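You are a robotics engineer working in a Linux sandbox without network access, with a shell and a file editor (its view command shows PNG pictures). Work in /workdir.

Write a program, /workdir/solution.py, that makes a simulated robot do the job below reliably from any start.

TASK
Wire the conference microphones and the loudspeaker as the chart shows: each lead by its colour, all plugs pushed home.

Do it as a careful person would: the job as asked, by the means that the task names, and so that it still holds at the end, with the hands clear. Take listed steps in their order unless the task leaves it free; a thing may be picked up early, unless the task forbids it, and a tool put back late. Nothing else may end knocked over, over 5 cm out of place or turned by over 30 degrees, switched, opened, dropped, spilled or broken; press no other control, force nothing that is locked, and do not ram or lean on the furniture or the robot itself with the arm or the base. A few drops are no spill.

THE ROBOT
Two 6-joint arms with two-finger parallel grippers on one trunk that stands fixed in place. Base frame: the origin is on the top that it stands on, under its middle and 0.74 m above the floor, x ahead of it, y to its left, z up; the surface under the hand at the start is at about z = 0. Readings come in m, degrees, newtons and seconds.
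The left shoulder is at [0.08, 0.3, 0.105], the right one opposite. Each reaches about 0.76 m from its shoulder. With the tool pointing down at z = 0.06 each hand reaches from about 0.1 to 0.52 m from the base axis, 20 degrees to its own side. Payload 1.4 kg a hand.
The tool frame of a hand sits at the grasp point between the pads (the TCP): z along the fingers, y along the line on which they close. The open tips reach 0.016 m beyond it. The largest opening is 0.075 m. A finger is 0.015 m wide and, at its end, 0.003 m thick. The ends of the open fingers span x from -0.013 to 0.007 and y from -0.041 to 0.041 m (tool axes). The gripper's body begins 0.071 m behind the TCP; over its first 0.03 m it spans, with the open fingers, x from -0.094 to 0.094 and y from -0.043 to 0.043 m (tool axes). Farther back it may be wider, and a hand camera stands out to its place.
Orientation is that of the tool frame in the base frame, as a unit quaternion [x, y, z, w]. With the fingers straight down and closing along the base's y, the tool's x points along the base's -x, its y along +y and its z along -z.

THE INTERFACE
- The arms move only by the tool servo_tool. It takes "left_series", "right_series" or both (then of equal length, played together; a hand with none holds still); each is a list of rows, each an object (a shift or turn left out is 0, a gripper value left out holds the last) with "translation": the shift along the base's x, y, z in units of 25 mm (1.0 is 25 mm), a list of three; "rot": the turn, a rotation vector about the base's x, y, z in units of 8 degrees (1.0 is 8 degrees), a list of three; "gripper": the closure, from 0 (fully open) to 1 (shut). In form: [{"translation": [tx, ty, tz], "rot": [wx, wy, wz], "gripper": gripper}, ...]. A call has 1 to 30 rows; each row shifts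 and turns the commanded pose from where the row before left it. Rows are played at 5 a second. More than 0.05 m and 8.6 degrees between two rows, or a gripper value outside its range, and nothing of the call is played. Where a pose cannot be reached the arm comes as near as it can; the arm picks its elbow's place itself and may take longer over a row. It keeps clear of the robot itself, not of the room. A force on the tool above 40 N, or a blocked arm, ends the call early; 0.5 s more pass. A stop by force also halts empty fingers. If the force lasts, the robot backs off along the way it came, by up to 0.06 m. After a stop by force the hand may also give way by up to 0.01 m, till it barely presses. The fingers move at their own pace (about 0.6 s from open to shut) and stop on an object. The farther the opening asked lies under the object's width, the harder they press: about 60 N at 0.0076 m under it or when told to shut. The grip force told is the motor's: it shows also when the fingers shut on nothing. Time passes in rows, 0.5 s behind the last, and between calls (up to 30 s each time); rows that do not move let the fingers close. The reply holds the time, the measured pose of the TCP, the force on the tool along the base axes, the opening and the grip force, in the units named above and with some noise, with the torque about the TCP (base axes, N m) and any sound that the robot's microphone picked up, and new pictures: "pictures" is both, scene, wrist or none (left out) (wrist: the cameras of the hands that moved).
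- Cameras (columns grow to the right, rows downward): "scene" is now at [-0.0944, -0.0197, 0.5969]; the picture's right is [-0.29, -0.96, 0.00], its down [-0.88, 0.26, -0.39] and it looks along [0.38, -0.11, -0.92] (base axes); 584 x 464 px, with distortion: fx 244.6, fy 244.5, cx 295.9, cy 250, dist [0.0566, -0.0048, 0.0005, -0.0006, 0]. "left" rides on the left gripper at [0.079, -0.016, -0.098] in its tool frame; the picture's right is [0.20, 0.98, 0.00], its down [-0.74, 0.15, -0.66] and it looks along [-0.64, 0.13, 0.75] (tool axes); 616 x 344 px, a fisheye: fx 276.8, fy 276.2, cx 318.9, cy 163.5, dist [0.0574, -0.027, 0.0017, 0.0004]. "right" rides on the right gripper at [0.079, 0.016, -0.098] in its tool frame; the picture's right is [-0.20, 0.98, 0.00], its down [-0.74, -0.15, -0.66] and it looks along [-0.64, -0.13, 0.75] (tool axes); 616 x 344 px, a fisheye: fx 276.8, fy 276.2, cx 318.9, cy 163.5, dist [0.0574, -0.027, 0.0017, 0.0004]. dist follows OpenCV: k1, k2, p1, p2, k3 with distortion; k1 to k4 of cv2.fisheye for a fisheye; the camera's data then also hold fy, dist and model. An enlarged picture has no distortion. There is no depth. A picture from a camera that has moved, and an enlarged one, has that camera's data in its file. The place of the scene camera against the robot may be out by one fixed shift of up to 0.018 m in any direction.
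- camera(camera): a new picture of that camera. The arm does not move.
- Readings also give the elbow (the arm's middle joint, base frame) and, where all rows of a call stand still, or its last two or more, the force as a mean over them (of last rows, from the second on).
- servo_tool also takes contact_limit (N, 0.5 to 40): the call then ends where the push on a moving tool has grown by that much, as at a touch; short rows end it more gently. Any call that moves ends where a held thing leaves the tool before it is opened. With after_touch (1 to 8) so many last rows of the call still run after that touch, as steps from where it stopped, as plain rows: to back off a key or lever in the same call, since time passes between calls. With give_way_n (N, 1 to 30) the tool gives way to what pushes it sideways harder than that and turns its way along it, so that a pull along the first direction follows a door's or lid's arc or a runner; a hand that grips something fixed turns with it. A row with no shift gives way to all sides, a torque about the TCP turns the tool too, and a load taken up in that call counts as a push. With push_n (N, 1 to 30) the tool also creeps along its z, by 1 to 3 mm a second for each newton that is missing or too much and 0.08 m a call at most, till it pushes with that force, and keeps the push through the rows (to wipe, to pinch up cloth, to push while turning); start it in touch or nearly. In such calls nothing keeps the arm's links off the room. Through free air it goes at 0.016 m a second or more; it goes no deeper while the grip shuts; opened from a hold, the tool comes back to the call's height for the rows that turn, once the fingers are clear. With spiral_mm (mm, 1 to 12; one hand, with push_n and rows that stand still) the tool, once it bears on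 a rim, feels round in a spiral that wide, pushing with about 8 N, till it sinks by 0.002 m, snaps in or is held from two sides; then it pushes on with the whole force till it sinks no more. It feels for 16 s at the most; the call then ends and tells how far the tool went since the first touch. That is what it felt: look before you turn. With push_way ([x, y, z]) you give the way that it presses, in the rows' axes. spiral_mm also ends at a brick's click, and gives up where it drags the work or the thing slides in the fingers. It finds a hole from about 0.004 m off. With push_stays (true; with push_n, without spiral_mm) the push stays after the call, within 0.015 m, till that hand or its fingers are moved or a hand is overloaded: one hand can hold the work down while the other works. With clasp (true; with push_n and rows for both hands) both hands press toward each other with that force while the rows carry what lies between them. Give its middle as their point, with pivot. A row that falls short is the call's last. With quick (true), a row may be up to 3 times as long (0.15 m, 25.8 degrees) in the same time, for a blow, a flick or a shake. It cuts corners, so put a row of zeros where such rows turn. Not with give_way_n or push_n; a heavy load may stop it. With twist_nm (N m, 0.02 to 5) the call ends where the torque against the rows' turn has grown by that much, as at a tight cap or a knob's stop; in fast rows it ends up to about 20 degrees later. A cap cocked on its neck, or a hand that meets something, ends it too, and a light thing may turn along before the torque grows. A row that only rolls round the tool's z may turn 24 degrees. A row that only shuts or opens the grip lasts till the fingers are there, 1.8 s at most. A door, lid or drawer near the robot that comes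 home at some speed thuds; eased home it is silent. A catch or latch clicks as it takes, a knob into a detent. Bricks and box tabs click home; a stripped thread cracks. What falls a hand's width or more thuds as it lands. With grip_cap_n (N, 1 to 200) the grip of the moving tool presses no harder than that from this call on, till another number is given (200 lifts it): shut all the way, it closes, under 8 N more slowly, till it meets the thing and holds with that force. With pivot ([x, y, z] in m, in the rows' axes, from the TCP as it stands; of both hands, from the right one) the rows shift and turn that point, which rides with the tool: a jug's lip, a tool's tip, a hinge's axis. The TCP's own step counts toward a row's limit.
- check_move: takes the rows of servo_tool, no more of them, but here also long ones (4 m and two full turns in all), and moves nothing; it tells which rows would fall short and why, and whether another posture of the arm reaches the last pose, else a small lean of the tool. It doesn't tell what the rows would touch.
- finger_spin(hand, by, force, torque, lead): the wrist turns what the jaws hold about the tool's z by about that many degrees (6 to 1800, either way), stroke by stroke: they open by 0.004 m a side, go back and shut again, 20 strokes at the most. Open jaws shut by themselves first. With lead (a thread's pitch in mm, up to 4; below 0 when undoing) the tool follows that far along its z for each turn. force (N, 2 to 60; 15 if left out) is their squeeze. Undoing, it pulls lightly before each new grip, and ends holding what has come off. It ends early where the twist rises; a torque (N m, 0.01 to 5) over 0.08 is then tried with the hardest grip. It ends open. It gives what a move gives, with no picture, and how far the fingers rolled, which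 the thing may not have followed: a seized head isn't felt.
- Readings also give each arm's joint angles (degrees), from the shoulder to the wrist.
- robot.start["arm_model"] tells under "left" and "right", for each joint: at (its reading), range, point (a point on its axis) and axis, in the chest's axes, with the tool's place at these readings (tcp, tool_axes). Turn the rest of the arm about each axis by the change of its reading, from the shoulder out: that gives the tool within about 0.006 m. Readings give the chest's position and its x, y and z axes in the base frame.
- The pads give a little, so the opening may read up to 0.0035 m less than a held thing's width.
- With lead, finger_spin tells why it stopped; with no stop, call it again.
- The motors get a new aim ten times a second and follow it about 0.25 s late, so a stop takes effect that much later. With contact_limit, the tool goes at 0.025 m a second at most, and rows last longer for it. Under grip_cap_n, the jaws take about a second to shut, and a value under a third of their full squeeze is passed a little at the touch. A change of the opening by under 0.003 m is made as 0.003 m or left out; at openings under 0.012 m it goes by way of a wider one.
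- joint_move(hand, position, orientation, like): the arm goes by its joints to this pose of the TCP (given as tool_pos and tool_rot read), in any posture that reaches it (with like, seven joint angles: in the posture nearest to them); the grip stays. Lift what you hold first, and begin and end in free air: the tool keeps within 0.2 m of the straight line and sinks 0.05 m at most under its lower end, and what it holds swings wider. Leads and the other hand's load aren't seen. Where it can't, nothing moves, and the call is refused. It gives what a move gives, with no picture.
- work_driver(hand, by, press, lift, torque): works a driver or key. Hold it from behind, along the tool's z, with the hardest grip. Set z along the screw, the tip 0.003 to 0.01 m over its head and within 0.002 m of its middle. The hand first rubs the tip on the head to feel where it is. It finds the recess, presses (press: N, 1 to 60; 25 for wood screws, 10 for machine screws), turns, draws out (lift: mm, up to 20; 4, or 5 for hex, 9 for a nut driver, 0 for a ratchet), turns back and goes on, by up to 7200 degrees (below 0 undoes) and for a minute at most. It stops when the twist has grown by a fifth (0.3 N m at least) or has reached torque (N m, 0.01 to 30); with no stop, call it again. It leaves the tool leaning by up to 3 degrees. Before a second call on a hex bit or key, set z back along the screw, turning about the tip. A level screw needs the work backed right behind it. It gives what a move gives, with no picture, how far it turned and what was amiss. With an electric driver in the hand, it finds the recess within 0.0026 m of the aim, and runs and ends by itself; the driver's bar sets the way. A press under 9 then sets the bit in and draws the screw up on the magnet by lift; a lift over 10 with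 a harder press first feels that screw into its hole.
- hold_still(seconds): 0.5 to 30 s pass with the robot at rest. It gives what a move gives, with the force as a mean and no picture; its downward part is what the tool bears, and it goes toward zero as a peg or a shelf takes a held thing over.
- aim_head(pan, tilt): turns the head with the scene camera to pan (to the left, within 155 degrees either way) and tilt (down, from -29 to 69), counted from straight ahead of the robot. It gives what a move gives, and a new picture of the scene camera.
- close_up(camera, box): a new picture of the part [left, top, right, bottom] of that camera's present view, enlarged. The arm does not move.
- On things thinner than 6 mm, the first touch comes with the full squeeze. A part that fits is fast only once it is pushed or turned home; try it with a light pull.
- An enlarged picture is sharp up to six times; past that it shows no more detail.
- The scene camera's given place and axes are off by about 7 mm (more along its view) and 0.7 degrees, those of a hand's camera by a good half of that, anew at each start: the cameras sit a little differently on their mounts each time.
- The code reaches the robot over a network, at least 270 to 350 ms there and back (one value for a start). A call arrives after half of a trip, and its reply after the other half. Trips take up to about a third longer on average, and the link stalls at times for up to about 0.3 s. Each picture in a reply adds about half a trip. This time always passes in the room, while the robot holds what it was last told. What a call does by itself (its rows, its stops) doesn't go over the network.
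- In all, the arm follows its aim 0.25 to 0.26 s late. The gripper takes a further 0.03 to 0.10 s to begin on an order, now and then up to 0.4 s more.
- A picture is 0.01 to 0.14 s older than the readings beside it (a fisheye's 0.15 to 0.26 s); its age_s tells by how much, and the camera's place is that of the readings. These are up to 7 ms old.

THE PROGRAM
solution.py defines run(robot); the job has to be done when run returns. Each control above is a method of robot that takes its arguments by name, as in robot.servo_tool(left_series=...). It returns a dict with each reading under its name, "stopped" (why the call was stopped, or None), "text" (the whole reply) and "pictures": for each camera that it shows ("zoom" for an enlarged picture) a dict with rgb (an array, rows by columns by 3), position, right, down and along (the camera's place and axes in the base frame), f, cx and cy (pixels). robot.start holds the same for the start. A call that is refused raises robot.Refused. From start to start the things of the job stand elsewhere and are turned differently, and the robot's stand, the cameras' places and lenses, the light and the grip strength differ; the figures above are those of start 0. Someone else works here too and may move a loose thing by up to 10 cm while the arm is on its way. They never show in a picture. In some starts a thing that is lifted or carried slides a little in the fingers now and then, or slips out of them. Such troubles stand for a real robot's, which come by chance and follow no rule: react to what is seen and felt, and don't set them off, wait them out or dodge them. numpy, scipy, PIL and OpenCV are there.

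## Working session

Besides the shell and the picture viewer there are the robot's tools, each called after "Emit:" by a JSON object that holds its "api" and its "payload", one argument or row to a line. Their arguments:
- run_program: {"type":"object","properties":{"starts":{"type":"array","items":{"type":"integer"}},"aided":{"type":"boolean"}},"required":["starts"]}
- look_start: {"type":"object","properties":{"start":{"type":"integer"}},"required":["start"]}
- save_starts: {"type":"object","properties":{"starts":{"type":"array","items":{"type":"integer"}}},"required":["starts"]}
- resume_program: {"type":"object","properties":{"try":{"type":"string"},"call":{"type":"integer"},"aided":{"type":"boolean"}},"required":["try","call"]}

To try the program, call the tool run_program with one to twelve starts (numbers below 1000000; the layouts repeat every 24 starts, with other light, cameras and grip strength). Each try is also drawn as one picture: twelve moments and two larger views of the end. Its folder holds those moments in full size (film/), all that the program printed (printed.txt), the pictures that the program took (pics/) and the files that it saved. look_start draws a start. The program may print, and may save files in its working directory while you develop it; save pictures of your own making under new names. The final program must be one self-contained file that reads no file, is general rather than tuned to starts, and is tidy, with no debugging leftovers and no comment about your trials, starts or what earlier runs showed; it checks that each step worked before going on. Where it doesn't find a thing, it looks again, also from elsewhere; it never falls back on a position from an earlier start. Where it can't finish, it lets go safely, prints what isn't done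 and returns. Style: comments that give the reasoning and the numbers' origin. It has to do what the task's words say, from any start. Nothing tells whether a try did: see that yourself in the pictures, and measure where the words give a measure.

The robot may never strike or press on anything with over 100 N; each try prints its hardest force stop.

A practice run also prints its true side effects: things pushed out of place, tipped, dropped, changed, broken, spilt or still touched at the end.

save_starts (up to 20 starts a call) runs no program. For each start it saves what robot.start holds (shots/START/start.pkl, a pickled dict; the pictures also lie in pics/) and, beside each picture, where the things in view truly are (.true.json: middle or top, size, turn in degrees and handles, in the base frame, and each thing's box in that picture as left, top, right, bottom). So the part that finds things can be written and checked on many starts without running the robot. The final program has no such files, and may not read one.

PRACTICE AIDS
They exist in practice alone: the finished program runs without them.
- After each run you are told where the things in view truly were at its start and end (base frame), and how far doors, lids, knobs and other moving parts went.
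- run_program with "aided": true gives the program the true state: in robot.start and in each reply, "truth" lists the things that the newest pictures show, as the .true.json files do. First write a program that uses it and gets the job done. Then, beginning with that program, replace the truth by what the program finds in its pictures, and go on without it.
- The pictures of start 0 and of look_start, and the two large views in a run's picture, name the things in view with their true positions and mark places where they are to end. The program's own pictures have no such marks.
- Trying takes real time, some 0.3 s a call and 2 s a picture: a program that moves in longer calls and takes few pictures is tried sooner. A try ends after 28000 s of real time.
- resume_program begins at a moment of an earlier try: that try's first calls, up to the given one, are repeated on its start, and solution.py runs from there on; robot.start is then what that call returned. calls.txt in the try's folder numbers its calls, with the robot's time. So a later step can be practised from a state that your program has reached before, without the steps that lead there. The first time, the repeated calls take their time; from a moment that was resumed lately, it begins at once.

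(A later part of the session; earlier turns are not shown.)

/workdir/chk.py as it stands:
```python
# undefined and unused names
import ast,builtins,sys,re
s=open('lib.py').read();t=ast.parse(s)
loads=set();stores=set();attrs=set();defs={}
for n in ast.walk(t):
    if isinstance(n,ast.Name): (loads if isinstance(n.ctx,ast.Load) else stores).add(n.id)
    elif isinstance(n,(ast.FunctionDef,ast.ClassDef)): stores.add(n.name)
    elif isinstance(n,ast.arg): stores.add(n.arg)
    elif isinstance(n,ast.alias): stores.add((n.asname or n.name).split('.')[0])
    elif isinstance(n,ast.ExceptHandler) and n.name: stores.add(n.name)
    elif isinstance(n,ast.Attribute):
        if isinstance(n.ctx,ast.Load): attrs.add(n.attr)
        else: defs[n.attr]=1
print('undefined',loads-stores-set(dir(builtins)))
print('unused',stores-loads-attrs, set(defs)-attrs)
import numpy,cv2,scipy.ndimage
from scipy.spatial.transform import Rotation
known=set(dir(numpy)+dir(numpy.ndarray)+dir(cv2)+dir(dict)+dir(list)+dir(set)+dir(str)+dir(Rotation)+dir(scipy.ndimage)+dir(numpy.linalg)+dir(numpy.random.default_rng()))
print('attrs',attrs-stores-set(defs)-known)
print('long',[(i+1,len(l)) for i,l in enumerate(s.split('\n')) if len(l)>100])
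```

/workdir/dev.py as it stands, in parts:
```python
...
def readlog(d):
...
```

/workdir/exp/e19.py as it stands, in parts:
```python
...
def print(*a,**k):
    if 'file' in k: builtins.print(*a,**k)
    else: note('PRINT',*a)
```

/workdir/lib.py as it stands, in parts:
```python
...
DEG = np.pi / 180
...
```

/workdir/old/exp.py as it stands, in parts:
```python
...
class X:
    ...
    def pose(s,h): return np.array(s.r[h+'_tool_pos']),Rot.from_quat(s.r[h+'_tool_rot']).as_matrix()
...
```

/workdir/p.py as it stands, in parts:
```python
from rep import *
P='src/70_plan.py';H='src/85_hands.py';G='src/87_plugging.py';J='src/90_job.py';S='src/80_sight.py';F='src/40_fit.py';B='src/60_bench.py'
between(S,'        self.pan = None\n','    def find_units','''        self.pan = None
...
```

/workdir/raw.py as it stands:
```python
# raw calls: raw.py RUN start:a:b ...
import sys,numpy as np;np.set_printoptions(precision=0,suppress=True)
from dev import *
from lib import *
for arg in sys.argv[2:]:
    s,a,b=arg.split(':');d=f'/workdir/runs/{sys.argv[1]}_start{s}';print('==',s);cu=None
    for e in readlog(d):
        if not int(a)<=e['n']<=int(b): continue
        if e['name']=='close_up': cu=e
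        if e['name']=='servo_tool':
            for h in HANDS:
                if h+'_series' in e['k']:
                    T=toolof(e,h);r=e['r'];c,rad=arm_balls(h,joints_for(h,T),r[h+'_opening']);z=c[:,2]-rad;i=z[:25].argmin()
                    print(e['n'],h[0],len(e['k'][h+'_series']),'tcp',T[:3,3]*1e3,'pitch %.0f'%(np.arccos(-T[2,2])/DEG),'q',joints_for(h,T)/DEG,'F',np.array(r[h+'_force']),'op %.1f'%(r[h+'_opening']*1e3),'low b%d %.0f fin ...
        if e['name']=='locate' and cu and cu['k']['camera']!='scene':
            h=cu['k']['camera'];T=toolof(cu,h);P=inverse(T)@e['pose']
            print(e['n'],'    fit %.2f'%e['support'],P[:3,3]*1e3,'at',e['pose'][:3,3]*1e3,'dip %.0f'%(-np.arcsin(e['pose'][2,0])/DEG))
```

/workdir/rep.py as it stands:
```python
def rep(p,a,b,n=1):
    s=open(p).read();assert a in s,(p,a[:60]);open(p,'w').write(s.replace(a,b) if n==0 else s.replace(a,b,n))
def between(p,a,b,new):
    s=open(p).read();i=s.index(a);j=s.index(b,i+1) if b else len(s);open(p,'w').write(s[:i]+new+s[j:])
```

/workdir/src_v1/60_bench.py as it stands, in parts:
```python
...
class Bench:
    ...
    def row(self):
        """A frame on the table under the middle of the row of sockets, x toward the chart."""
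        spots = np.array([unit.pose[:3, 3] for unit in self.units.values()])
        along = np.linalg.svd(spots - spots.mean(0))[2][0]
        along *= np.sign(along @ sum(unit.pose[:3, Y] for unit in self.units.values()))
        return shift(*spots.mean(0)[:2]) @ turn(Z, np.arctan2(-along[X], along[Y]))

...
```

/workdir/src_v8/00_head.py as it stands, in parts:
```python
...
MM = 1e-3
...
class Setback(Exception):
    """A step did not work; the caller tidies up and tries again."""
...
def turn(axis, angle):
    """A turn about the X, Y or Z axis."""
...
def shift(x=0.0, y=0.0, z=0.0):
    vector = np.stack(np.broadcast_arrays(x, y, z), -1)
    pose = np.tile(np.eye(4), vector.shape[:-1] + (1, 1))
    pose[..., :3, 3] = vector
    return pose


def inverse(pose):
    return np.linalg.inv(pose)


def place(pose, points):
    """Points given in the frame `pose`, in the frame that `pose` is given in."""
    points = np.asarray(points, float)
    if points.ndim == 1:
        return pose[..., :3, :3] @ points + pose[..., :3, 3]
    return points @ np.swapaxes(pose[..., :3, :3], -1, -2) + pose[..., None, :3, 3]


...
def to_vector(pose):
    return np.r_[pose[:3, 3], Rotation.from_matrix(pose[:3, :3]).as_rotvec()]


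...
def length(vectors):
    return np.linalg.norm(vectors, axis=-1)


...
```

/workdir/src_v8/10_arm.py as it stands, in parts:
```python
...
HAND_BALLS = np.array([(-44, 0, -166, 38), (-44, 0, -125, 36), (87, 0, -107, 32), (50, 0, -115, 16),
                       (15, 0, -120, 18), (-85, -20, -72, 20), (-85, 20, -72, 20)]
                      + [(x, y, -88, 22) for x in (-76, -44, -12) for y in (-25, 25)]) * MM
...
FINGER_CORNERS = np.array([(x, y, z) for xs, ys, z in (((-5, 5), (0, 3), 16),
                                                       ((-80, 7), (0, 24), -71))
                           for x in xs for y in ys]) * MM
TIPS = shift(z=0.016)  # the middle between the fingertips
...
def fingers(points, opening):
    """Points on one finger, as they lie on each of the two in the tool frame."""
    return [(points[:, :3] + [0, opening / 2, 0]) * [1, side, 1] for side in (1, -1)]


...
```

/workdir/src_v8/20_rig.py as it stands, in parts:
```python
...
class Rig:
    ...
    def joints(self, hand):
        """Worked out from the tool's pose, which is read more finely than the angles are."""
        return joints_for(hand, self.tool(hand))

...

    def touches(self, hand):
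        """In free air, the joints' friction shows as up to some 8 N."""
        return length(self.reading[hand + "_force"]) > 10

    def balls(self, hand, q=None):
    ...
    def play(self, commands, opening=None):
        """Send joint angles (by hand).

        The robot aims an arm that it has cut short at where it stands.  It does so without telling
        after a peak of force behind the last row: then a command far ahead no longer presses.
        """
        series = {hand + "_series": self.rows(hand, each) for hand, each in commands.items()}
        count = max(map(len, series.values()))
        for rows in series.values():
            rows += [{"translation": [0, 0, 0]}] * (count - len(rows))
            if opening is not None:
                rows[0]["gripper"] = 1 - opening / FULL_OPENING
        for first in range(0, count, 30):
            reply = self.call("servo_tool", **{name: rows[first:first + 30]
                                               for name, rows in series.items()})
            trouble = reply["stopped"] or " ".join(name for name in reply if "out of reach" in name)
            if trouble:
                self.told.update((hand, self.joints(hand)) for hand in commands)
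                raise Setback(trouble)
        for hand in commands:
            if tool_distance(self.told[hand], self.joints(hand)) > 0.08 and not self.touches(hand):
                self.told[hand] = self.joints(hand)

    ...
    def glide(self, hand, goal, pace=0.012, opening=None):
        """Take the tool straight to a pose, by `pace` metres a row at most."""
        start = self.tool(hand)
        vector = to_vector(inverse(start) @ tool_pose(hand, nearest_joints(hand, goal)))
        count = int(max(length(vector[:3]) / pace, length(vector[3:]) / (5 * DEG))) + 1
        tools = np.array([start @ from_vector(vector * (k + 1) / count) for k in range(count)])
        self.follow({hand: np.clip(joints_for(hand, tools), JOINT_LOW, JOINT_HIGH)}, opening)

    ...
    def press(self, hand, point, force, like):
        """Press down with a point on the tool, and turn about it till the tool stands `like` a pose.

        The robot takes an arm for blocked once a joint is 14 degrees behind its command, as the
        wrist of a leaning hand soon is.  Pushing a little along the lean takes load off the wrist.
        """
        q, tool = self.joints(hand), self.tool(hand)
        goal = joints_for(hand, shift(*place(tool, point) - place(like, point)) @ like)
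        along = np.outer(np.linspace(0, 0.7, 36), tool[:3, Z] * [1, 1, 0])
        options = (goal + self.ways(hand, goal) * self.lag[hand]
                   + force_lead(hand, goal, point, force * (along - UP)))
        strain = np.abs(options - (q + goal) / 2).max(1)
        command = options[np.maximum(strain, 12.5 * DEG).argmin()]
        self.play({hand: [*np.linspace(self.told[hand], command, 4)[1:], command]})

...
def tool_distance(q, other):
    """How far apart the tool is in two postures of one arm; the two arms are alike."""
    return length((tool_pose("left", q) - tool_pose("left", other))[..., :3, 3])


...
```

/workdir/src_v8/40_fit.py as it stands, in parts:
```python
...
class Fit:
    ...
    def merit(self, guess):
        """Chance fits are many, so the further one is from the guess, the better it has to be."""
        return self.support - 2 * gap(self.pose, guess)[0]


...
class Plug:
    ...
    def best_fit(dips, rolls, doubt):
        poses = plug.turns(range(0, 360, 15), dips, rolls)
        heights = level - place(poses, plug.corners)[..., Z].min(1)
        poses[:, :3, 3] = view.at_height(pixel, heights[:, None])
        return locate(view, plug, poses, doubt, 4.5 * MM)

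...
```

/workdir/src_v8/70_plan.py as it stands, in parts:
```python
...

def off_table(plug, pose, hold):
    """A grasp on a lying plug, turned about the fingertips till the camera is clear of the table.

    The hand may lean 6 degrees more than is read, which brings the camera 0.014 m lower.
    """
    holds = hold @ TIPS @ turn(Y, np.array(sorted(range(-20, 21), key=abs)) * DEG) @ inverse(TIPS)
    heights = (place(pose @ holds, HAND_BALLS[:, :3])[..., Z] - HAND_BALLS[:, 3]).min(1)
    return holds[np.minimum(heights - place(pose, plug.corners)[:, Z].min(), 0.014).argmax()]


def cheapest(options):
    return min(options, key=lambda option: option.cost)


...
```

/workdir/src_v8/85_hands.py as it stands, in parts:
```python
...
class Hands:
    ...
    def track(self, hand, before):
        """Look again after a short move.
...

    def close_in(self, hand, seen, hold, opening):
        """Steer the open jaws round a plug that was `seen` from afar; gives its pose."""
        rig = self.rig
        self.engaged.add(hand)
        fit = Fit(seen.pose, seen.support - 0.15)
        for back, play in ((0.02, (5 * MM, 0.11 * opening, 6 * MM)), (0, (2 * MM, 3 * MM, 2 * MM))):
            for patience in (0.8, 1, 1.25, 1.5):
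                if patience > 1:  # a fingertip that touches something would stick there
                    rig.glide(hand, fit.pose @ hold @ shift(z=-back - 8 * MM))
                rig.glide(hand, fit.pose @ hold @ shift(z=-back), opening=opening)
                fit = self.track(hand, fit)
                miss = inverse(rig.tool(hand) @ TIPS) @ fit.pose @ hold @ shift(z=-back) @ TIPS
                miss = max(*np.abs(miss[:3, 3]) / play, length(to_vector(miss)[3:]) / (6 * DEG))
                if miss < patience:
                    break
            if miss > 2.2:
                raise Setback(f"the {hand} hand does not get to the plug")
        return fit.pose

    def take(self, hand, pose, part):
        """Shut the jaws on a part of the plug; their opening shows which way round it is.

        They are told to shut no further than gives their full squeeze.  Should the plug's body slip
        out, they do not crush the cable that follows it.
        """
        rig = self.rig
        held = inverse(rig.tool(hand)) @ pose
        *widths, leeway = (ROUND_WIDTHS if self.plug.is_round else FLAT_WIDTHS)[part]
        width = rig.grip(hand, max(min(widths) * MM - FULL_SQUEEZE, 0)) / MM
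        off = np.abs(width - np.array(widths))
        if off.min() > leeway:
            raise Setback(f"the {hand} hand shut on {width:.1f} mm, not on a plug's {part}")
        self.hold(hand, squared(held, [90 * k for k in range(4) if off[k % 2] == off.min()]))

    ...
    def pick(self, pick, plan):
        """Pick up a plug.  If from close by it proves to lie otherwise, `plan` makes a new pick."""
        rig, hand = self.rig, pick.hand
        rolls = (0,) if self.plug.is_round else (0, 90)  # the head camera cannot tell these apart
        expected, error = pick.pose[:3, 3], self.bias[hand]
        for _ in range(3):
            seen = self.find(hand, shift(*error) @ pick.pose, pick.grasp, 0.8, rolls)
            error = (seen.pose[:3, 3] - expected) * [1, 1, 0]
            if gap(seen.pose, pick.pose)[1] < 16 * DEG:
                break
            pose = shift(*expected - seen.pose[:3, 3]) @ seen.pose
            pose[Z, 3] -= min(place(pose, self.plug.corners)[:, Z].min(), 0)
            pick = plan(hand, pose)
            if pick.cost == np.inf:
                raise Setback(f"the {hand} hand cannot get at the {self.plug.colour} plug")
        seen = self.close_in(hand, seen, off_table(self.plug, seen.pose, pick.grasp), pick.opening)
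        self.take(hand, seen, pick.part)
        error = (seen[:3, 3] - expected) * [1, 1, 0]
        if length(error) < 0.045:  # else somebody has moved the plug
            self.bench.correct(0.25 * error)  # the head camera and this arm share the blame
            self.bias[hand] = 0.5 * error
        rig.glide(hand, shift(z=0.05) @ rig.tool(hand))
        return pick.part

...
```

```bash
cd /workdir && grep -n "def fit_loose_plug" -A48 src/40_fit.py; grep -n "def clearly_better" -A8 src/*.py; cat t68.py; cat exp/e27.py
```

```text
292:def fit_loose_plug(view, plug, pixel, level):
293-    """The pose of a plug that is seen at a pixel and rests on a level.
294-
295-    Mostly it lies flat.  A cable that rises from it lifts its tail, and a twisted one rolls it.
296-    """
297-    def best_fit(dips, rolls, doubt):
298-        poses = plug.turns(range(0, 360, 15), dips, rolls)
299-        heights = level - place(poses, plug.corners)[..., Z].min(1)
300-        poses[:, :3, 3] = view.at_height(pixel, heights[:, None])
301-        return locate(view, plug, poses, doubt, 4.5 * MM)
302-
303-    flat = best_fit([0], [0], (20, 20, 1, 3, 3, 15))
304-    if not 0.3 < flat.support < (0.72 if plug.is_round else 0.88):  # white never fits as well
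305-        return flat
306-    return clearly_better(flat, best_fit((5, 25, 50, 80), (0, -30, 30), (20, 20, 1, 10, 10, 15)))
307-
308-
309-def clearly_better(likely, other):
310-    """Of two fits the likely one, unless the other is better by more than chance makes it."""
311-    return other if other.merit(likely.pose) > likely.support + 0.06 else likely
312-
313-
314-def seek_plug(view, plug, guess, covers, reach, enough):
315-    """A plug's pose close to a guess; the search widens until the support is `enough`."""
316-    doubt = (20, 20, 20, 5, 5, 5)
317-    guesses = guesses_round(view, guess, (0, -18, 18), (0, -10, 10))
318-    fit = locate(view, plug, guesses if reach > 0.02 else guesses[:1], doubt, reach, covers)
319-    if fit.support < (0.7 if reach > 0.02 else 0.5):
320-        guesses = guesses_round(view, guess, range(-40, 41, 20), (0, -15, 15))
321-        fit = clearly_better(fit, locate(view, plug, guesses, doubt, 1.7 * reach, covers))
322-    turns = plug.turns((0, -18, 18), (0, -10, 10, -22, 22, -40, 40), (0, -30, 30))
323-    for _ in range(3):
324-        if fit.support >= enough:
325-            break
326-        guesses = (guesses_round(view, fit.pose, (0, -18, 18))[:, None] @ turns).reshape(-1, 4, 4)
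327-        turned = locate(view, plug, guesses, (20, 20, 20, 15, 15, 15), 0.009, covers)
328-        if clearly_better(fit, turned) is fit:
329-            break
330-        fit = turned
331-    return fit
src/40_fit.py:309:def clearly_better(likely, other):
src/40_fit.py-310-    """Of two fits the likely one, unless the other is better by more than chance makes it."""
src/40_fit.py-311-    return other if other.merit(likely.pose) > likely.support + 0.06 else likely
src/40_fit.py-312-
src/40_fit.py-313-
src/40_fit.py-314-def seek_plug(view, plug, guess, covers, reach, enough):
src/40_fit.py-315-    """A plug's pose close to a guess; the search widens until the support is `enough`."""
src/40_fit.py-316-    doubt = (20, 20, 20, 5, 5, 5)
src/40_fit.py-317-    guesses = guesses_round(view, guess, (0, -18, 18), (0, -10, 10))
# table touches during picks
import sys,re,numpy as np;np.set_printoptions(precision=1,suppress=True)
from dev import *
from lib import *
R=[];PK=[]
for d in sorted(sum((glob.glob(f'/workdir/runs/{r}_start*') for r in sys.argv[1:]),[])):
    N=[(int(l[1:l.index(']')]),l[l.index(']')+2:]) for l in open(d+'/notes.txt') if l[0]=='[']
    L=readlog(d)
    for i,(n,t) in enumerate(N):
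        if not t.startswith('pick'): continue
        h,part=t.split()[1:3];end=next(((m,u) for m,u in N[i:] if u.startswith(('take','SETBACK'))),None)
        if not end: continue
        pz=None;s=[];last=None
        for e in L:
            if not n<e['n']<=end[0]: continue
            if 'r' in e: last=e
            if e['name']=='locate': pz=e['pose'][2,3];dip=-np.arcsin(e['pose'][2,0])/DEG
            if e['name']=='follow' and pz is not None:
                op=last['r'][h+'_opening']
                if op>.04: continue
                low=lambda q:min(place(tool_pose(h,q),f)[:,2].min() for f in fingers(FINGER_CORNERS,op))
                row=(part=='nose',(low(e['path'][-1])-pz)*1e3,(low(e['q1'])-low(e['path'][-1]))*1e3,last['r'][h+'_force'][2],bool(last['r']['stopped']),dip);R.append(row);s.append(row)
        PK.append((part,len(s),max([r[3] for r in s],default=0)>3.5 or any(r[4] for r in s),end[1][:4]))
R=np.array(R)
for nose in(0,1):
  for lo,hi in((-30,-9),(-9,-7),(-7,-5),(-5,-2),(-2,4),(4,40)):
    m=(R[:,0]==nose)&(R[:,1]>lo)&(R[:,1]<=hi)
    if m.sum(): print('nose',nose,'goal',lo,hi,'n',m.sum(),'Fz',np.percentile(R[m,3],[5,50,75,90,100]),'above',np.percentile(R[m,2],[5,50,95]),'F>3.5',(R[m,3]>3.5).sum(),'stops',R[m,4].sum())
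from collections import Counter
for k,v in sorted(Counter(PK).items()): print(k,v,end='; ')
def run(robot):
    job,_=restore(robot,'/workdir/runs/041_start145/ck127.pkl');job.home_rises={}
    with open('/workdir/runs/041_start145/log.pkl','rb') as f:
        while True:
            e=pickle.load(f)
            if 'told' in e and e['n']==169: break
    LOG[:]=[0]*169
    job.rig.reading=e['r'];job.rig.told=e['told']
    lead=Lead(job,'blue');held=inverse(plugging_grasp(39*DEG));held[:3,3]=[-.0002,0,.0097];job.hands.hold('right',held)
    lead.fetch=lambda:'right'
    try: lead.connect()
    except Setback as s: print(s)
    lead.tidy_up()
    for u in job.bench.units.values(): job.lookout.review(u)
    note(job.bench.rises);shot(job,job.bench.row[:3,3],'end',.36)
    lead=Lead(job,'red')
    try: lead.reseat(('CHAIR','IN'))
    except Setback as s: print(s)
    lead.tidy_up()
```

```bash
cd /workdir && python - <<'P'
from rep import *
rep('src/20_rig.py','''        after a peak of force behind the last row: then a command far ahead no longer presses.
''','''        after a peak of force behind the last row.  Then a command that is far ahead, which would
        show as a press of 8 N or more, leaves only the joints' friction.
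''')
rep('src/20_rig.py','''            if tool_distance(self.told[hand], self.joints(hand)) > 0.08 and not self.touches(hand):
''','''            if tool_distance(self.told[hand], self.joints(hand)) > 0.08 and self.force(hand)[Z] < 5.5:
''')
rep('src/20_rig.py','''    def touches(self, hand):
        """In free air, the joints' friction shows as up to some 8 N."""
        return length(self.reading[hand + "_force"]) > 10
''','''    def force(self, hand):
        return np.array(self.reading[hand + "_force"])

    def touches(self, hand):
        """In free air, the joints' friction shows as up to some 8 N."""
        return length(self.force(hand)) > 10
''')
rep('src/20_rig.py','[*np.linspace(self.told[hand], command, 4)[1:], command]','[*np.linspace(self.told[hand], command, 4)[1:], *[command] * 3]')
P
./build.sh && python t68.py 044; python raw.py 044 258:108:122 | cut -c1-200
```

```text
nose 0 goal -30 -9 n 10 Fz [0.7 3.  5.3 5.6 5.7] above [1.2 2.5 4.4] F>3.5 4 stops 0.0
nose 0 goal -9 -7 n 5 Fz [-0.7 -0.2  0.3  1.7  2.7] above [-0.4 -0.2  0.9] F>3.5 0 stops 0.0
nose 0 goal -7 -5 n 48 Fz [-1.7 -0.3  0.1  0.9  3.5] above [-1.2 -0.1  1.5] F>3.5 0 stops 0.0
nose 0 goal -5 -2 n 20 Fz [-1.7 -0.3  0.1  0.4  1.2] above [-2.5  0.6  1.5] F>3.5 0 stops 0.0
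nose 0 goal -2 4 n 25 Fz [-1.6 -0.3  0.2  0.4  1.3] above [-3.7  0.3  2.8] F>3.5 0 stops 0.0
nose 0 goal 4 40 n 35 Fz [-1.4 -0.6 -0.2  0.2  1. ] above [-3.5  0.2  2. ] F>3.5 0 stops 0.0
nose 1 goal -30 -9 n 50 Fz [-0.2  4.4  5.9  8.1 11.4] above [0.3 2.1 4.4] F>3.5 26 stops 5.0
nose 1 goal -9 -7 n 45 Fz [-1.3  0.   0.8  5.2  8.6] above [-1.8  0.8  3.2] F>3.5 8 stops 1.0
nose 1 goal -7 -5 n 42 Fz [-1.3 -0.5  0.   0.7  2.9] above [-2.3 -0.3  1.7] F>3.5 0 stops 0.0
nose 1 goal -5 -2 n 25 Fz [-1.2 -0.3  0.   0.4  1.7] above [-3.2 -0.   3.5] F>3.5 0 stops 0.0
nose 1 goal -2 4 n 33 Fz [-1.3 -0.3  0.   0.2  0.7] above [-6.6 -0.7  2.2] F>3.5 0 stops 0.0
nose 1 goal 4 40 n 76 Fz [-1.8 -0.4  0.2  0.8  1.4] above [-4.7  0.2  4.3] F>3.5 0 stops 0.0
('body', 2, False, 'take') 26; ('body', 3, False, 'take') 13; ('body', 4, False, 'take') 5; ('body', 5, False, 'take') 1; ('body', 6, False, 'take') 1; ('body', 7, False, 'take') 1; ('body', 7, True, 'take') 2; ('nose', 0, False, 'SETB') 2; ('nose', 2, False, 'SETB') 1; ('nose', 2, False, 'take') 12; ('nose', 2, True, 'SETB') 4; ('nose', 3, False, 'take') 14; ('nose', 4, False, 'take') 5; ('nose', 4, True, 'SETB') 1; ('nose', 5, False, 'take') 7; ('nose', 5, True, 'take') 3; ('nose', 6, False, 'take') 1; ('nose', 6, True, 'SETB') 1; ('nose', 6, True, 'take') 3; ('nose', 7, False, 'SETB') 1; ('nose', 7, False, 'take') 2; ('nose', 7, True, 'SETB') 1; ('nose', 7, True, 'take') 3; ('nose', 8, False, 'take') 3; ('nose', 8, True, 'SETB') 1; ('nose', 10, False, 'take') 1; == 258
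108     fit 0.81 [22.5 34.2 26.1] at [431.2   2.7  39.5] dip 1
109 r 26 tcp [421.4 -31.6  71. ] pitch 34 q [ 41.9  24.3  89.8  40.8 -24.2 -42.2] F [-3.7 -3.3  2.1] op 14.3 low b0 45 fing 56  
110     fit 0.86 [-0.1 -0.2  9.8] at [427.  -32.3  62.9] dip 86
110     fit 0.88 [13.4 33.5 30.1] at [430.6   1.4  38.9] dip 1
111 r 10 tcp [419.5 -29.8  66.8] pitch 36 q [ 42.8  24.   91.8  38.5 -26.  -42.1] F [2.7 1.1 9.6] op 14.3 low b0 45 fing 52  
112 r 4 tcp [418.8 -33.1  59.4] pitch 35 q [ 42.4  25.1  91.3  39.5 -25.5 -42.2] F [-3.  -2.5 15.2] op 14.3 low b0 45 fing 44  snap
113 r 4 tcp [421.1 -30.3  62.6] pitch 35 q [ 42.6  24.8  91.3  38.7 -25.8 -42.3] F [-2.7 -2.3  0.7] op 13.9 low b0 45 fing 47  
114 r 2 tcp [420.9 -30.1  62.7] pitch 35 q [ 42.6  24.8  91.2  38.8 -25.9 -42.3] F [ 0.  -0.9 -0.1] op 34.1 low b0 45 fing 47  
115 r 18 tcp [315.2 -37.5 140.8] pitch 29 q [ 53.1  19.1  78.9  74.2 -27.7 -52.3] F [  2.9   2.9 -10.8] op 34.4 low b0 45 fing 122  
116 r 16 tcp [ 281.2 -298.4  333.8] pitch 51 q [  0.7 -29.6  86.4  72.1  -0.7  -0.9] F [-0.2  0.4 -1.5] op 34.1 low b0 45 fing 321  pop
117 l 11 tcp [230.7   5.3 123.7] pitch 61 q [-34.7   4.6 119.   30.4 -57.7  10.5] F [ 0.1 -0.8 -0.3] op 10.5 low b0 45 fing 109  
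118 r 23 tcp [255.5 -72.7 172.8] pitch 52 q [ 19.3   4.4 109.1  66.1  51.5 -46.3] F [-2.3  0.5 -1.3] op 60.1 low b0 45 fing 141  
119     fit 0.99 [-17.4  -2.5  70.1] at [250.3 -25.8 118.1] dip 8
120 r 7 tcp [260.6 -44.8 140.2] pitch 48 q [ 24.9  11.3 107.3  61.2  48.2 -52.4] F [-0.9 -1.2 -0.2] op 27.3 low b0 45 fing 120  
121     fit 0.86 [-1.3 -0.3 30.1] at [252.  -24.9 119.2] dip 9
122 r 5 tcp [254.5 -33.1 125.2] pitch 47 q [ 27.6  12.  109.4  57.   46.7 -57.3] F [-2.5 -1.3 -0.4] op 27.0 low b0 45 fing 105  
```

```bash
cd /workdir && cat > t75.py <<'P'
# loose-plug fits that came out steep, against what the hand camera then saw
import sys,re,numpy as np
from dev import *
from lib import *
for d in sorted(sum((glob.glob(f'/workdir/runs/{r}_start*') for r in sys.argv[1:]),[])):
    try: L=readlog(d)
    except Exception: continue
    N=[(int(l[1:l.index(']')]),l[l.index(']')+2:].strip()) for l in open(d+'/notes.txt') if l[0]=='[']
    F=[e for e in L if e['name']=='locate']
    dip=lambda p:-np.arcsin(p[2,0])/DEG
    for i,e in enumerate(F):
        if e['by']=='best_fit' and e['doubt'][3]==10 and e['support']>.58 and dip(e['pose'])>35 and e['support']>F[i-1]['support']+.06:
            p=e['pose'][:3,3]
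            used=[t for n,t in N if t.startswith('loose') and 0<=n-e['n']<9 and '%d'%round(p[0]*1e3) in t and '%d'%round(p[1]*1e3) in t]
            if not used: continue
            H=[g for g in F[i:] if g['by']=='seek_plug' and g['n']<e['n']+14 and length(g['pose'][:3,3]-p)<.06]
            b=max(H,key=lambda g:g['support']) if H else None
            print(d[14:],e['n'],e['shape'],np.round(p*1e3),'flat %.2f steep %.2f dip %d'%(F[i-1]['support'],e['support'],dip(e['pose'])),'hand: %.2f dip %d'%(b['support'],dip(b['pose'])) if b else '')
P
python t75.py 037 038 039 040 041 044
```

```text
037_start131 436 yellow [ 242. -137.   22.] flat 0.80 steep 0.96 dip 49 
037_start131 444 yellow [ 240. -138.   22.] flat 0.81 steep 0.96 dip 47 
037_start131 452 yellow [ 235. -125.   24.] flat 0.83 steep 0.98 dip 47 
037_start131 460 yellow [ 236. -122.   14.] flat 0.83 steep 0.98 dip 41 
037_start143 194 yellow [301. 316.  28.] flat 0.56 steep 0.91 dip 81 hand: 0.66 dip 77
037_start143 196 yellow [301. 316.  28.] flat 0.49 steep 0.90 dip 81 hand: 0.66 dip 77
037_start143 218 yellow [297. 311.  28.] flat 0.54 steep 0.90 dip 83 hand: 0.66 dip 85
037_start143 235 yellow [299. 305.  28.] flat 0.54 steep 0.91 dip 82 hand: 0.84 dip 4
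037_start143 427 white [355. -81.  77.] flat 0.48 steep 0.82 dip 52 
037_start143 427 white [355. -81.  77.] flat 0.48 steep 0.82 dip 52 
037_start143 427 white [355. -81.  77.] flat 0.48 steep 0.81 dip 51 
037_start143 452 white [546. 246.  76.] flat 0.48 steep 0.73 dip 39 hand: 0.60 dip 30
041_start145 271 blue [ 281. -176.   24.] flat 0.56 steep 0.88 dip 47 
041_start145 280 blue [ 270. -164.   24.] flat 0.51 steep 0.90 dip 44 
041_start145 289 blue [ 323. -421.   22.] flat 0.45 steep 0.90 dip 43 
041_start145 299 blue [ 272. -149.   17.] flat 0.55 steep 0.89 dip 39 
041_start145 308 blue [ 266. -139.   22.] flat 0.73 steep 0.85 dip 39 
041_start145 376 blue [ 268. -157.   16.] flat 0.69 steep 0.90 dip 38 
041_start145 385 blue [ 257. -141.   16.] flat 0.78 steep 0.94 dip 36 
041_start145 403 blue [ 215. -131.   14.] flat 0.84 steep 0.94 dip 44 
041_start145 412 blue [ 221. -147.   16.] flat 0.86 steep 0.96 dip 40 
041_start145 485 blue [ 236. -157.   17.] flat 0.72 steep 0.86 dip 44 
041_start145 494 blue [ 232. -155.   16.] flat 0.76 steep 0.88 dip 42 
041_start145 503 blue [ 244. -164.   17.] flat 0.68 steep 0.88 dip 43 
041_start145 512 blue [ 243. -166.   16.] flat 0.74 steep 0.90 dip 36 
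041_start145 521 blue [ 244. -165.   16.] flat 0.66 steep 0.91 dip 43 
041_start164 476 red [259. 152.  16.] flat 0.79 steep 0.91 dip 38 
041_start164 486 red [251.  92.  28.] flat 0.57 steep 0.84 dip 76 
041_start164 506 red [238.  75.  24.] flat 0.67 steep 0.94 dip 49 
041_start164 538 red [248. 101.  22.] flat 0.64 steep 0.96 dip 58 hand: 0.89 dip 68
041_start164 539 red [248. 101.  22.] flat 0.63 steep 0.92 dip 58 hand: 0.89 dip 68
041_start164 539 red [248. 101.  22.] flat 0.69 steep 0.93 dip 58 hand: 0.89 dip 68
041_start164 541 red [248. 101.  22.] flat 0.72 steep 0.95 dip 58 hand: 0.89 dip 68
041_start164 541 red [248. 101.  22.] flat 0.72 steep 0.95 dip 58 hand: 0.89 dip 68
041_start164 542 red [248. 101.  22.] flat 0.72 steep 0.94 dip 58 hand: 0.89 dip 68
044_start251 678 yellow [ 203. -134.   16.] flat 0.81 steep 0.94 dip 41 
044_start251 689 yellow [ 214. -164.   22.] flat 0.81 steep 0.96 dip 56 
044_start251 699 yellow [ 236. -227.   16.] flat 0.80 steep 0.96 dip 48 
044_start251 701 yellow [ 236. -283.   17.] flat 0.82 steep 0.97 dip 57 
044_start251 712 yellow [ 206. -121.   16.] flat 0.82 steep 0.94 dip 40 hand: 0.93 dip 47
044_start251 760 yellow [ 185. -101.   16.] flat 0.80 steep 0.96 dip 47 
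044_start251 771 yellow [244. -96.  16.] flat 0.86 steep 0.96 dip 43 hand: 0.97 dip 50
044_start260 185 blue [208. 177.  28.] flat 0.56 steep 0.84 dip 73 
044_start260 195 blue [212. 174.  28.] flat 0.75 steep 0.86 dip 73 
044_start260 205 blue [196. 168.  28.] flat 0.73 steep 0.85 dip 74 
044_start260 215 blue [205. 174.  27.] flat 0.73 steep 0.84 dip 73 hand: 0.88 dip 0
044_start263 363 blue [221. 190.  28.] flat 0.76 steep 0.86 dip 72 hand: 0.87 dip -5
```

```bash
cd /workdir && python - <<'P'
from rep import *
rep('src/40_fit.py','''    return clearly_better(flat, best_fit((5, 25, 50, 80), (0, -30, 30), (20, 20, 1, 10, 10, 15)))


def clearly_better(likely, other):
    """Of two fits the likely one, unless the other is better by more than chance makes it."""
    return other if other.merit(likely.pose) > likely.support + 0.06 else likely
''','''    lifted = best_fit((5, 25, 50, 80), (0, -30, 30), (20, 20, 1, 10, 10, 15))
    is_upright = -lifted.pose[Z, X] > np.sin(65 * DEG)  # as is one that lies pointing at the camera
    return clearly_better(flat, lifted, 0.3 if is_upright else 0.06)


def clearly_better(likely, other, chance=0.06):
    """Of two fits the likely one, unless the other is better by more than chance makes it."""
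    return other if other.merit(likely.pose) > likely.support + chance else likely
''')
rep('src/40_fit.py','# as is one that lies pointing at the camera','# so seems one that points at the robot')
between('src/70_plan.py','def off_table(','def cheapest','''def off_table(plug, pose, hold, opening):
    """A grasp on a lying plug, turned about the fingertips and raised till it clears the table.

    The hand may lean 6 degrees more than is read, which brings the camera 0.014 m lower.
    """
    table = place(pose, plug.corners)[:, Z].min()
    holds = hold @ TIPS @ turn(Y, np.array(sorted(range(-20, 21), key=abs)) * DEG) @ inverse(TIPS)
    heights = (place(pose @ holds, HAND_BALLS[:, :3])[..., Z] - HAND_BALLS[:, 3]).min(1)
    tool = pose @ holds[np.minimum(heights - table, 0.014).argmax()]
    lowest = place(tool, np.vstack(fingers(FINGER_CORNERS, opening)))[:, Z].min()
    return inverse(pose) @ shift(z=max(table + 1 * MM - lowest, 0)) @ tool


''')
between('src/85_hands.py','    def close_in(','    def take(','''    def close_in(self, hand, seen, hold, opening, is_lying=False):
        """Steer the open jaws round a plug that was `seen` from afar; gives its pose."""
        rig = self.rig
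        self.engaged.add(hand)
        fit, lift = Fit(seen.pose, seen.support - 0.15), 0

        def goal(back):
            final = off_table(self.plug, fit.pose, hold, opening) if is_lying else hold
            return shift(z=lift) @ fit.pose @ final @ shift(z=-back)

        for back, play in ((0.02, (5 * MM, 0.11 * opening, 6 * MM)), (0, (2 * MM, 3 * MM, 2 * MM))):
            for patience in (0.8, 1, 1.25, 1.5):
                if patience > 1:  # a fingertip that touches something would stick there
                    rig.glide(hand, goal(back + 8 * MM))
                rig.glide(hand, goal(back), 0.012 if back else 0.008, opening)
                if is_lying and rig.force(hand)[Z] > 3.5:  # the table is higher than it seems
                    lift = min(lift + 1.5 * MM, 3 * MM)
                fit = self.track(hand, fit)
                miss = inverse(rig.tool(hand) @ TIPS) @ goal(back) @ TIPS
                miss = max(*np.abs(miss[:3, 3]) / play, length(to_vector(miss)[3:]) / (6 * DEG))
                if miss < patience:
                    break
            if miss > 2.2:
                raise Setback(f"the {hand} hand does not get to the plug")
        return fit.pose

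''')
rep('src/85_hands.py','seen = self.close_in(hand, seen, off_table(self.plug, seen.pose, pick.grasp), pick.opening)','seen = self.close_in(hand, seen, pick.grasp, pick.opening, is_lying=True)')
P
./build.sh; python chk.py | tail -5; ./nn.sh 044 251:300:575 | fold -w 4000
```

```text
undefined set()
unused {'__init__', '_'} set()
attrs {'default_rng', 'fun', 'product', 'query', 'equations', 'Refused'}
long [(390, 102), (407, 102), (433, 101), (440, 101), (585, 104), (802, 102), (814, 102), (985, 101), (1075, 102), (1096, 101), (1143, 104), (1225, 101), (1247, 101), (1368, 101), (1766, 101), (1773, 102), (1870, 102), (1952, 101), (1964, 105), (2113, 101), (2196, 101), (2211, 101), (2256, 101), (2301, 102), (2342, 102), (2359, 103), (2365, 101), (2384, 101)]
== 251: [308] CONNECT white t=753 [309] loose [281 222 7](-16,3,0) [304 289 7](-18,0,-1) [309] pick left body cost 6.5 lean 10 t=753 [316] take left body 13.5 [-6.2 -0.2 13.8] lean 10 [317] pass_to right nose t=778 [329] take right nose 4.9 [-0.9 -2. 38. ] lean -90 [329] let_go left t=803 [331] pass_to left body t=807 [344] take left body 13.1 [-0.7 0.4 9.5] lean 123 [344] let_go right t=836 [348] lay_out left t=847 [356] loose [190 19 7](68,1,0) [356] pick right nose cost 9.2 lean 0 t=882 [365] take right nose 5.9 [26.8 0.2 11.4] lean 3 [366] travel_together 20 rows [367] run t=915 [368] tip [-56.8 20.1 43. ] axis [1.9 0.7] [371] tip [5. -1.9 5.7] axis [-0.3 0.1] [373] tip [5.8 0.7 3.9] axis [-0.3 0.1] [375] tip [5.1 0.8 0.8] axis [-0.2 0.1] [377] tip [-0.3 -0.2 -8.7] axis [0.2 0.3] p20:58.6 [380] EXTRA None {'heard': 'snap'} p20:54.2 [381] HOME ('CONTROL', 'SPEAKER') t=949 [381] let_go left t=949 [384] pass_to left body t=958 [400] take left body 13.7 [1.3 -0.9 9.5] lean 132 [400] let_go right t=998 [402] pass_to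 right nose t=1002 [403] EXTRA None {'left hand out of reach, approached as far [403] RETRY meet left hand out of reach, approached as far a [425] take right nose 5.4 [0.1 -1.1 37.5] lean -89 [425] let_go left t=1065 [427] pass_to left body t=1069 [431] EXTRA None {'left hand out of reach, approached as far [431] RETRY meet left hand out of reach, approached as far a [459] take left body 13.5 [-0.4 -1.3 10.3] lean 138 [459] let_go right t=1147 [462] run t=1156 [464] RETRY <lambda> the white plug is no longer in place in [464] pass_to right nose t=1162 [479] take right nose 7.6 [0.3 -0.1 37.7] lean -88 [479] RETRY meet the right hand shut on 7.6 mm, not on a plu [479] let_go right t=1202 [493] EXTRA None {'the right wrist leant on something, up to [497] RETRY meet the right camera does not show the white pl [497] let_go right t=1244 [498] EXTRA None {'the right forearm leant on something, up  [499] EXTRA None {'the right forearm leant on something, up  [510] take right nose 5.0 [0.5 1.7 38. ] lean -90 [510] let_go left t=1276 [512] pass_to left body t=1280 [529] RETRY meet the left hand does not get to the plug [529] let_go left t=1315 [546] RETRY meet the left camera does not show the white plu [546] let_go left t=1352 [558] RETRY meet the left camera does not show the white plu [558] SETBACK the left camera does not show the white plug [559] PRINT Setback with the white lead: the left camera doe [559] let_go left t=1386 [561] lay_down right t=1396 [563] let_go right t=1406 [571] CONNECT white t=1415 [572] loose [292 53 7](94,0,0) [572] pick right nose cost 10.0 lean 0 t=1415 
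```

```bash
cd /workdir && grep -h "leant\|out of reach" runs/044_start*/notes.txt | grep EXTRA | cut -c1-230; python raw.py 044 251:384:404 251:485:500| cut -c1-150
```

```text
[377] EXTRA None {'left hand out of reach, approached as far as the arm can': "row 13 (row 13: the arm would meet the robot's body; short by 0.004 m and 0.0 degrees)"}
[403] EXTRA None {'left hand out of reach, approached as far as the arm can': 'row 11 (row 11: the arm would meet the other arm; short by 0.014 m and 2.0 degrees)'}
[431] EXTRA None {'left hand out of reach, approached as far as the arm can': 'row 1 (row 1: joint 6 at its end (1 is at the shoulder); short by 0.04 m and 7.0 degrees)'}
[493] EXTRA None {'the right wrist leant on something, up to 15 N': ''}
[498] EXTRA None {'the right forearm leant on something, up to 8 N': ''}
[499] EXTRA None {'the right forearm leant on something, up to 12 N': ''}
== 251
384 l 10 tcp [281.9 300.7 335. ] pitch 51 q [ -0.2 -29.5  86.2  72.    0.6   0.6] F [-0.3 -2.  -0.5] op 34.0 low b0 45 fing 322  
385 r 30 tcp [365.2 260.1 123.9] pitch 64 q [ 63.9  39.5  75.5   2.6 -21.1 -52.7] F [-2.7 -9.4 -1.9] op 5.9 low b0 45 fing 111  
386 r 9 tcp [408.2 266.6 131.9] pitch 63 q [ 64.3  49.1  57.7  19.  -38.1 -95. ] F [-0.7 -2.2 -0.4] op 5.9 low b0 45 fing 119  
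387 l 27 tcp [375.3 332.4 180. ] pitch 60 q [ 37.3   7.  112.3  68.9 -59.2  80.6] F [-0.6 -0.1 -0.7] op 59.9 low b0 45 fing 142  
388     fit 0.76 [-17.4  -7.1  66.5] at [407.3 295.2 131.3] dip -5
389 l 7 tcp [399.8 315.8 151.4] pitch 50 q [ 30.    9.4 110.   61.8 -50.4  89.1] F [-0.1  0.   0.3] op 27.0 low b0 45 fing 128  
390     fit 0.60 [-3.8  4.7 29. ] at [405.3 296.1 130.1] dip -5
390     fit 0.59 [-3.9  4.9 30.3] at [405.6 295.2 129.2] dip -15
391 l 4 tcp [396.2 316.  147.8] pitch 50 q [ 30.2   8.9 111.   61.1 -49.7  87.1] F [ 2.4  1.9 -0.9] op 27.0 low b0 45 fing 126  
392     fit 0.59 [ 0.2  1.6 27.6] at [405.2 296.8 130. ] dip -2
392     fit 0.60 [ 0.2  1.7 28.7] at [405.5 296.  129.3] dip -14
393 l 5 tcp [402.5 303.2 136.3] pitch 47 q [ 26.8   8.7 112.2  57.1 -46.9  91.3] F [ 0.1  0.7 -0.7] op 27.0 low b0 45 fing 119  
394     fit 0.45 [-4.6  1.5 17.6] at [405.9 294.1 120.9] dip -12
394     fit 0.44 [-1.2  1.3 17.2] at [407.  292.3 123.6] dip 10
394     fit 0.45 [-2.5  3.1 23.8] at [407.3 288.  118.2] dip 6
395 l 6 tcp [402.1 302.6 130.7] pitch 57 q [ 29.   13.2 114.9  55.8 -57.   89. ] F [-2.  -2.8 -0.5] op 27.0 low b0 45 fing 96  
396     fit 0.46 [ 2.6 -1.1 12.4] at [408.4 292.6 126.1] dip -8
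396     fit 0.41 [ 20.   -3.1 -19.8] at [403.4 309.8 158.1] dip -15
396     fit 0.52 [ 6.7 -2.   7.8] at [408.8 294.6 132. ] dip 28
397 l 4 tcp [402.5 305.7 139.9] pitch 53 q [ 28.6  11.2 112.2  58.6 -52.9  89.3] F [-0.6 -1.5 -0.6] op 27.0 low b0 45 fing 112  
398 l 4 tcp [403.5 299.3 130.5] pitch 53 q [ 27.5  11.3 114.2  55.5 -52.8  91.3] F [-1.8 -2.1 -0.8] op 27.0 low b0 45 fing 103  
399     fit 0.42 [ 1.1 -0.9  9.7] at [408.1 292.2 125.5] dip -4
399     fit 0.40 [-2.7 -0.4 13.5] at [407.8 291.4 120.2] dip 5
399     fit 0.46 [ 7.6 -1.7  5.7] at [409.4 292.1 133. ] dip 42
400 l 2 tcp [404.7 299.6 130.4] pitch 52 q [ 27.3  11.4 114.   55.3 -52.5  91.3] F [ 0.1  0.8 -0.3] op 13.7 low b0 45 fing 104  
401 r 2 tcp [408.9 271.1 138.3] pitch 64 q [ 64.4  49.1  57.6  17.4 -38.  -95.1] F [-0.8 -2.3 -0.3] op 33.7 low b0 45 fing 114  
402 r 9 tcp [359.4 254.8 159.6] pitch 63 q [ 69.   40.1  67.3  20.  -42.6 -98.7] F [ 0.8  2.7 -1.1] op 33.8 low b0 45 fing 135  
403 l 16 tcp [367.3 219.5 124.9] pitch 54 q [ 14.7  -7.8 137.6  27.  -50.6 101.6] F [15.6 20.6 -4.9] op 13.7 low b0 45 fing 94  
404 r 26 tcp [ 277.3 -298.5  335.9] pitch 51 q [  0.2 -29.3  85.1  73.6   0.1  -0.6] F [ 0.1  1.  -0.6] op 33.8 low b0 45 fing 323  
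== 251
485 r 19 tcp [276.4  28.7 140.3] pitch 70 q [ 33.    3.9 135.8 -16.4  51.6 -87.6] F [ 0.1 -0.1 -0.3] op 60.5 low b0 45 fing 88  
486     fit 0.57 [-21.1   0.3 100.9] at [296.5 120.5  97.8] dip -21
486     fit 0.55 [-19.5   0.6  96.5] at [295.2 116.6 100.2] dip -21
486     fit 0.57 [-20.5   0.4  99.7] at [296.  119.4  98.6] dip -22
487 r 7 tcp [294.6  66.7 117.5] pitch 69 q [ 36.9  13.9 129.  -20.8  47.5 -86.4] F [ 0.  -0.1 -1.9] op 27.5 low b0 45 fing 84  
488     fit 0.45 [ 2.8  4.1 53.3] at [294.3 118.2 102.9] dip -22
488     fit 0.45 [ 2.8  4.1 53.3] at [294.3 118.2 102.9] dip -22
488     fit 0.48 [-3.6  2.5 52.6] at [299.6 116.1  99.6] dip -34
489 r 4 tcp [293.3  64.6 123.9] pitch 68 q [ 37.   11.9 128.8 -17.7  46.5 -85.9] F [-1.2 -1.1 -1.9] op 27.5 low b0 45 fing 92  
490     fit 0.46 [ 0.8  0.2 55.8] at [294.1 116.5 103.4] dip -23
490     fit 0.48 [-9.9 -1.2 80.3] at [304.1 137.   89.4] dip -21
490     fit 0.51 [-10.2  -1.4  79.4] at [304.3 136.1  89.5] dip -19
491 r 5 tcp [292.4  81.7 118.3] pitch 67 q [ 39.8  13.5 127.4 -19.4  42.5 -83.9] F [-0.2 -0.1  1. ] op 27.5 low b0 45 fing 91  
492     fit 0.42 [-3.4 -0.6 45.6] at [297.8 122.9  99.4] dip -22
492     fit 0.32 [17.5  2.3  4.9] at [276.7  89.8 123. ] dip -24
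492     fit 0.52 [-14.3  -2.1  58. ] at [308.3 132.2  90.4] dip -2
492     fit 0.58 [-9.5 -1.5 57.3] at [303.9 132.4  92.5] dip 14
493 r 11 tcp [323.1  91.9 117.6] pitch 90 q [ 35.4  46.7  95.3 -30.7  88.8 -89.7] F [-10.9  -9.2   7.6] op 27.5 low b0 45 fing 58  
494     fit 0.29 [-17.5 -16.5  50.3] at [303.5 139.2  95.5] dip -3
494     fit 0.26 [  0.5 -14.   11.8] at [312.   98.5 104.7] dip -6
494     fit 0.50 [-25.1 -23.   50.6] at [307.3 142.1  86.7] dip -21
494     fit 0.52 [-24.8 -23.1  50.2] at [307.3 141.6  86.8] dip -21
495 r 8 tcp [324.3 104.1 100.5] pitch 69 q [ 36.6  38.1  90.9  17.5  64.9 -58.7] F [ 1.9  1.4 -1.2] op 27.5 low b0 45 fing 66  
496 r 4 tcp [319.8 109.3  96.1] pitch 69 q [ 37.6  38.   91.8  15.5  63.7 -59.2] F [ 0.3 -0.2 -1.8] op 27.5 low b0 45 fing 63  
497     fit 0.34 [-2.9  9.9 66.7] at [301.5 172.1  79.4] dip -16
497     fit 0.35 [ 3.6  6.1 50.3] at [300.4 154.7  84.3] dip -33
497     fit 0.45 [-1.   9.9 77.7] at [295.9 181.2  76. ] dip -11
497     fit 0.47 [-2.1  9.4 82. ] at [295.3 184.9  73.6] dip -11
498 r 9 tcp [330.7  66.7 119.9] pitch 69 q [ 32.3  36.1  87.2  35.   67.1 -44.5] F [-0.6  2.9  0.4] op 27.5 low b0 45 fing 87  
499 r 20 tcp [ 282.5 -303.5  336.2] pitch 51 q [ -2.3 -28.9  85.3  72.6   2.4   1.9] F [ 0.3 -2.2  0.2] op 27.5 low b0 45 fing 323  
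500     fit 0.36 [-5.8 -0.1  6.3] at [293.  119.4 112.5] dip -16
```

```bash
cd /workdir && cat t60.py fits.py | head -60; python fits.py 044_start251 388 399
```

```text
# close_up picture at/before given call: t60.py RUN size start:call[:cam[:x,y,half]]
import sys
from dev import *
import lib
ims=[];C={};size=int(sys.argv[2])
for a in sys.argv[3:]:
    s,n,*rest=a.split(':');n=int(n);d=f'/workdir/runs/{sys.argv[1]}_start{s}'
    if d not in C: C[d]=[e for e in readlog(d) if e['name']=='close_up' and 'file' in e]
    cam=rest[0] if rest else ''
    e=[e for e in C[d] if e['n']<=n and e['k']['camera'].startswith(cam)][-1];p=load(e['file']);v=lib.View(p)
    if len(rest)>1:
        x,y,h=map(float,rest[1].split(','));P=lib.shift(x/1e3,y/1e3,.02)
        ims.append(cropfit(v,None,P,h/1e3,size,f"{s}:{e['n']}"))
    else:
        im=cv2.resize(v.rgb,None,fx=size/v.rgb.shape[1],fy=size/v.rgb.shape[1],interpolation=cv2.INTER_AREA)
        im=np.clip(im*1.3,0,255).astype(np.uint8);cv2.putText(im,f"{s}:{e['n']} {e['k']['camera']}",(2,12),0,.4,(255,255,255));ims.append(im)
tile(ims,max(1,1340//size),'v/a.png')
import sys
from dev import *
d=glob.glob('/workdir/runs/'+sys.argv[1]+'*')[0];a,b=(int(sys.argv[2]),int(sys.argv[3])) if len(sys.argv)>2 else (0,1e9)
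F=sorted(glob.glob(d+'/fit_*.jpg'),key=lambda f:[int(x) for x in os.path.basename(f)[4:-4].split('_')])
F=[f for f in F if a<=int(os.path.basename(f).split('_')[1])<=b]
sc=float(sys.argv[4]) if len(sys.argv)>4 else 1
tile([cv2.imread(f)[:,:,::-1] for f in F],min(len(F),int(5/sc)),'/workdir/v/a.png',sc)
```

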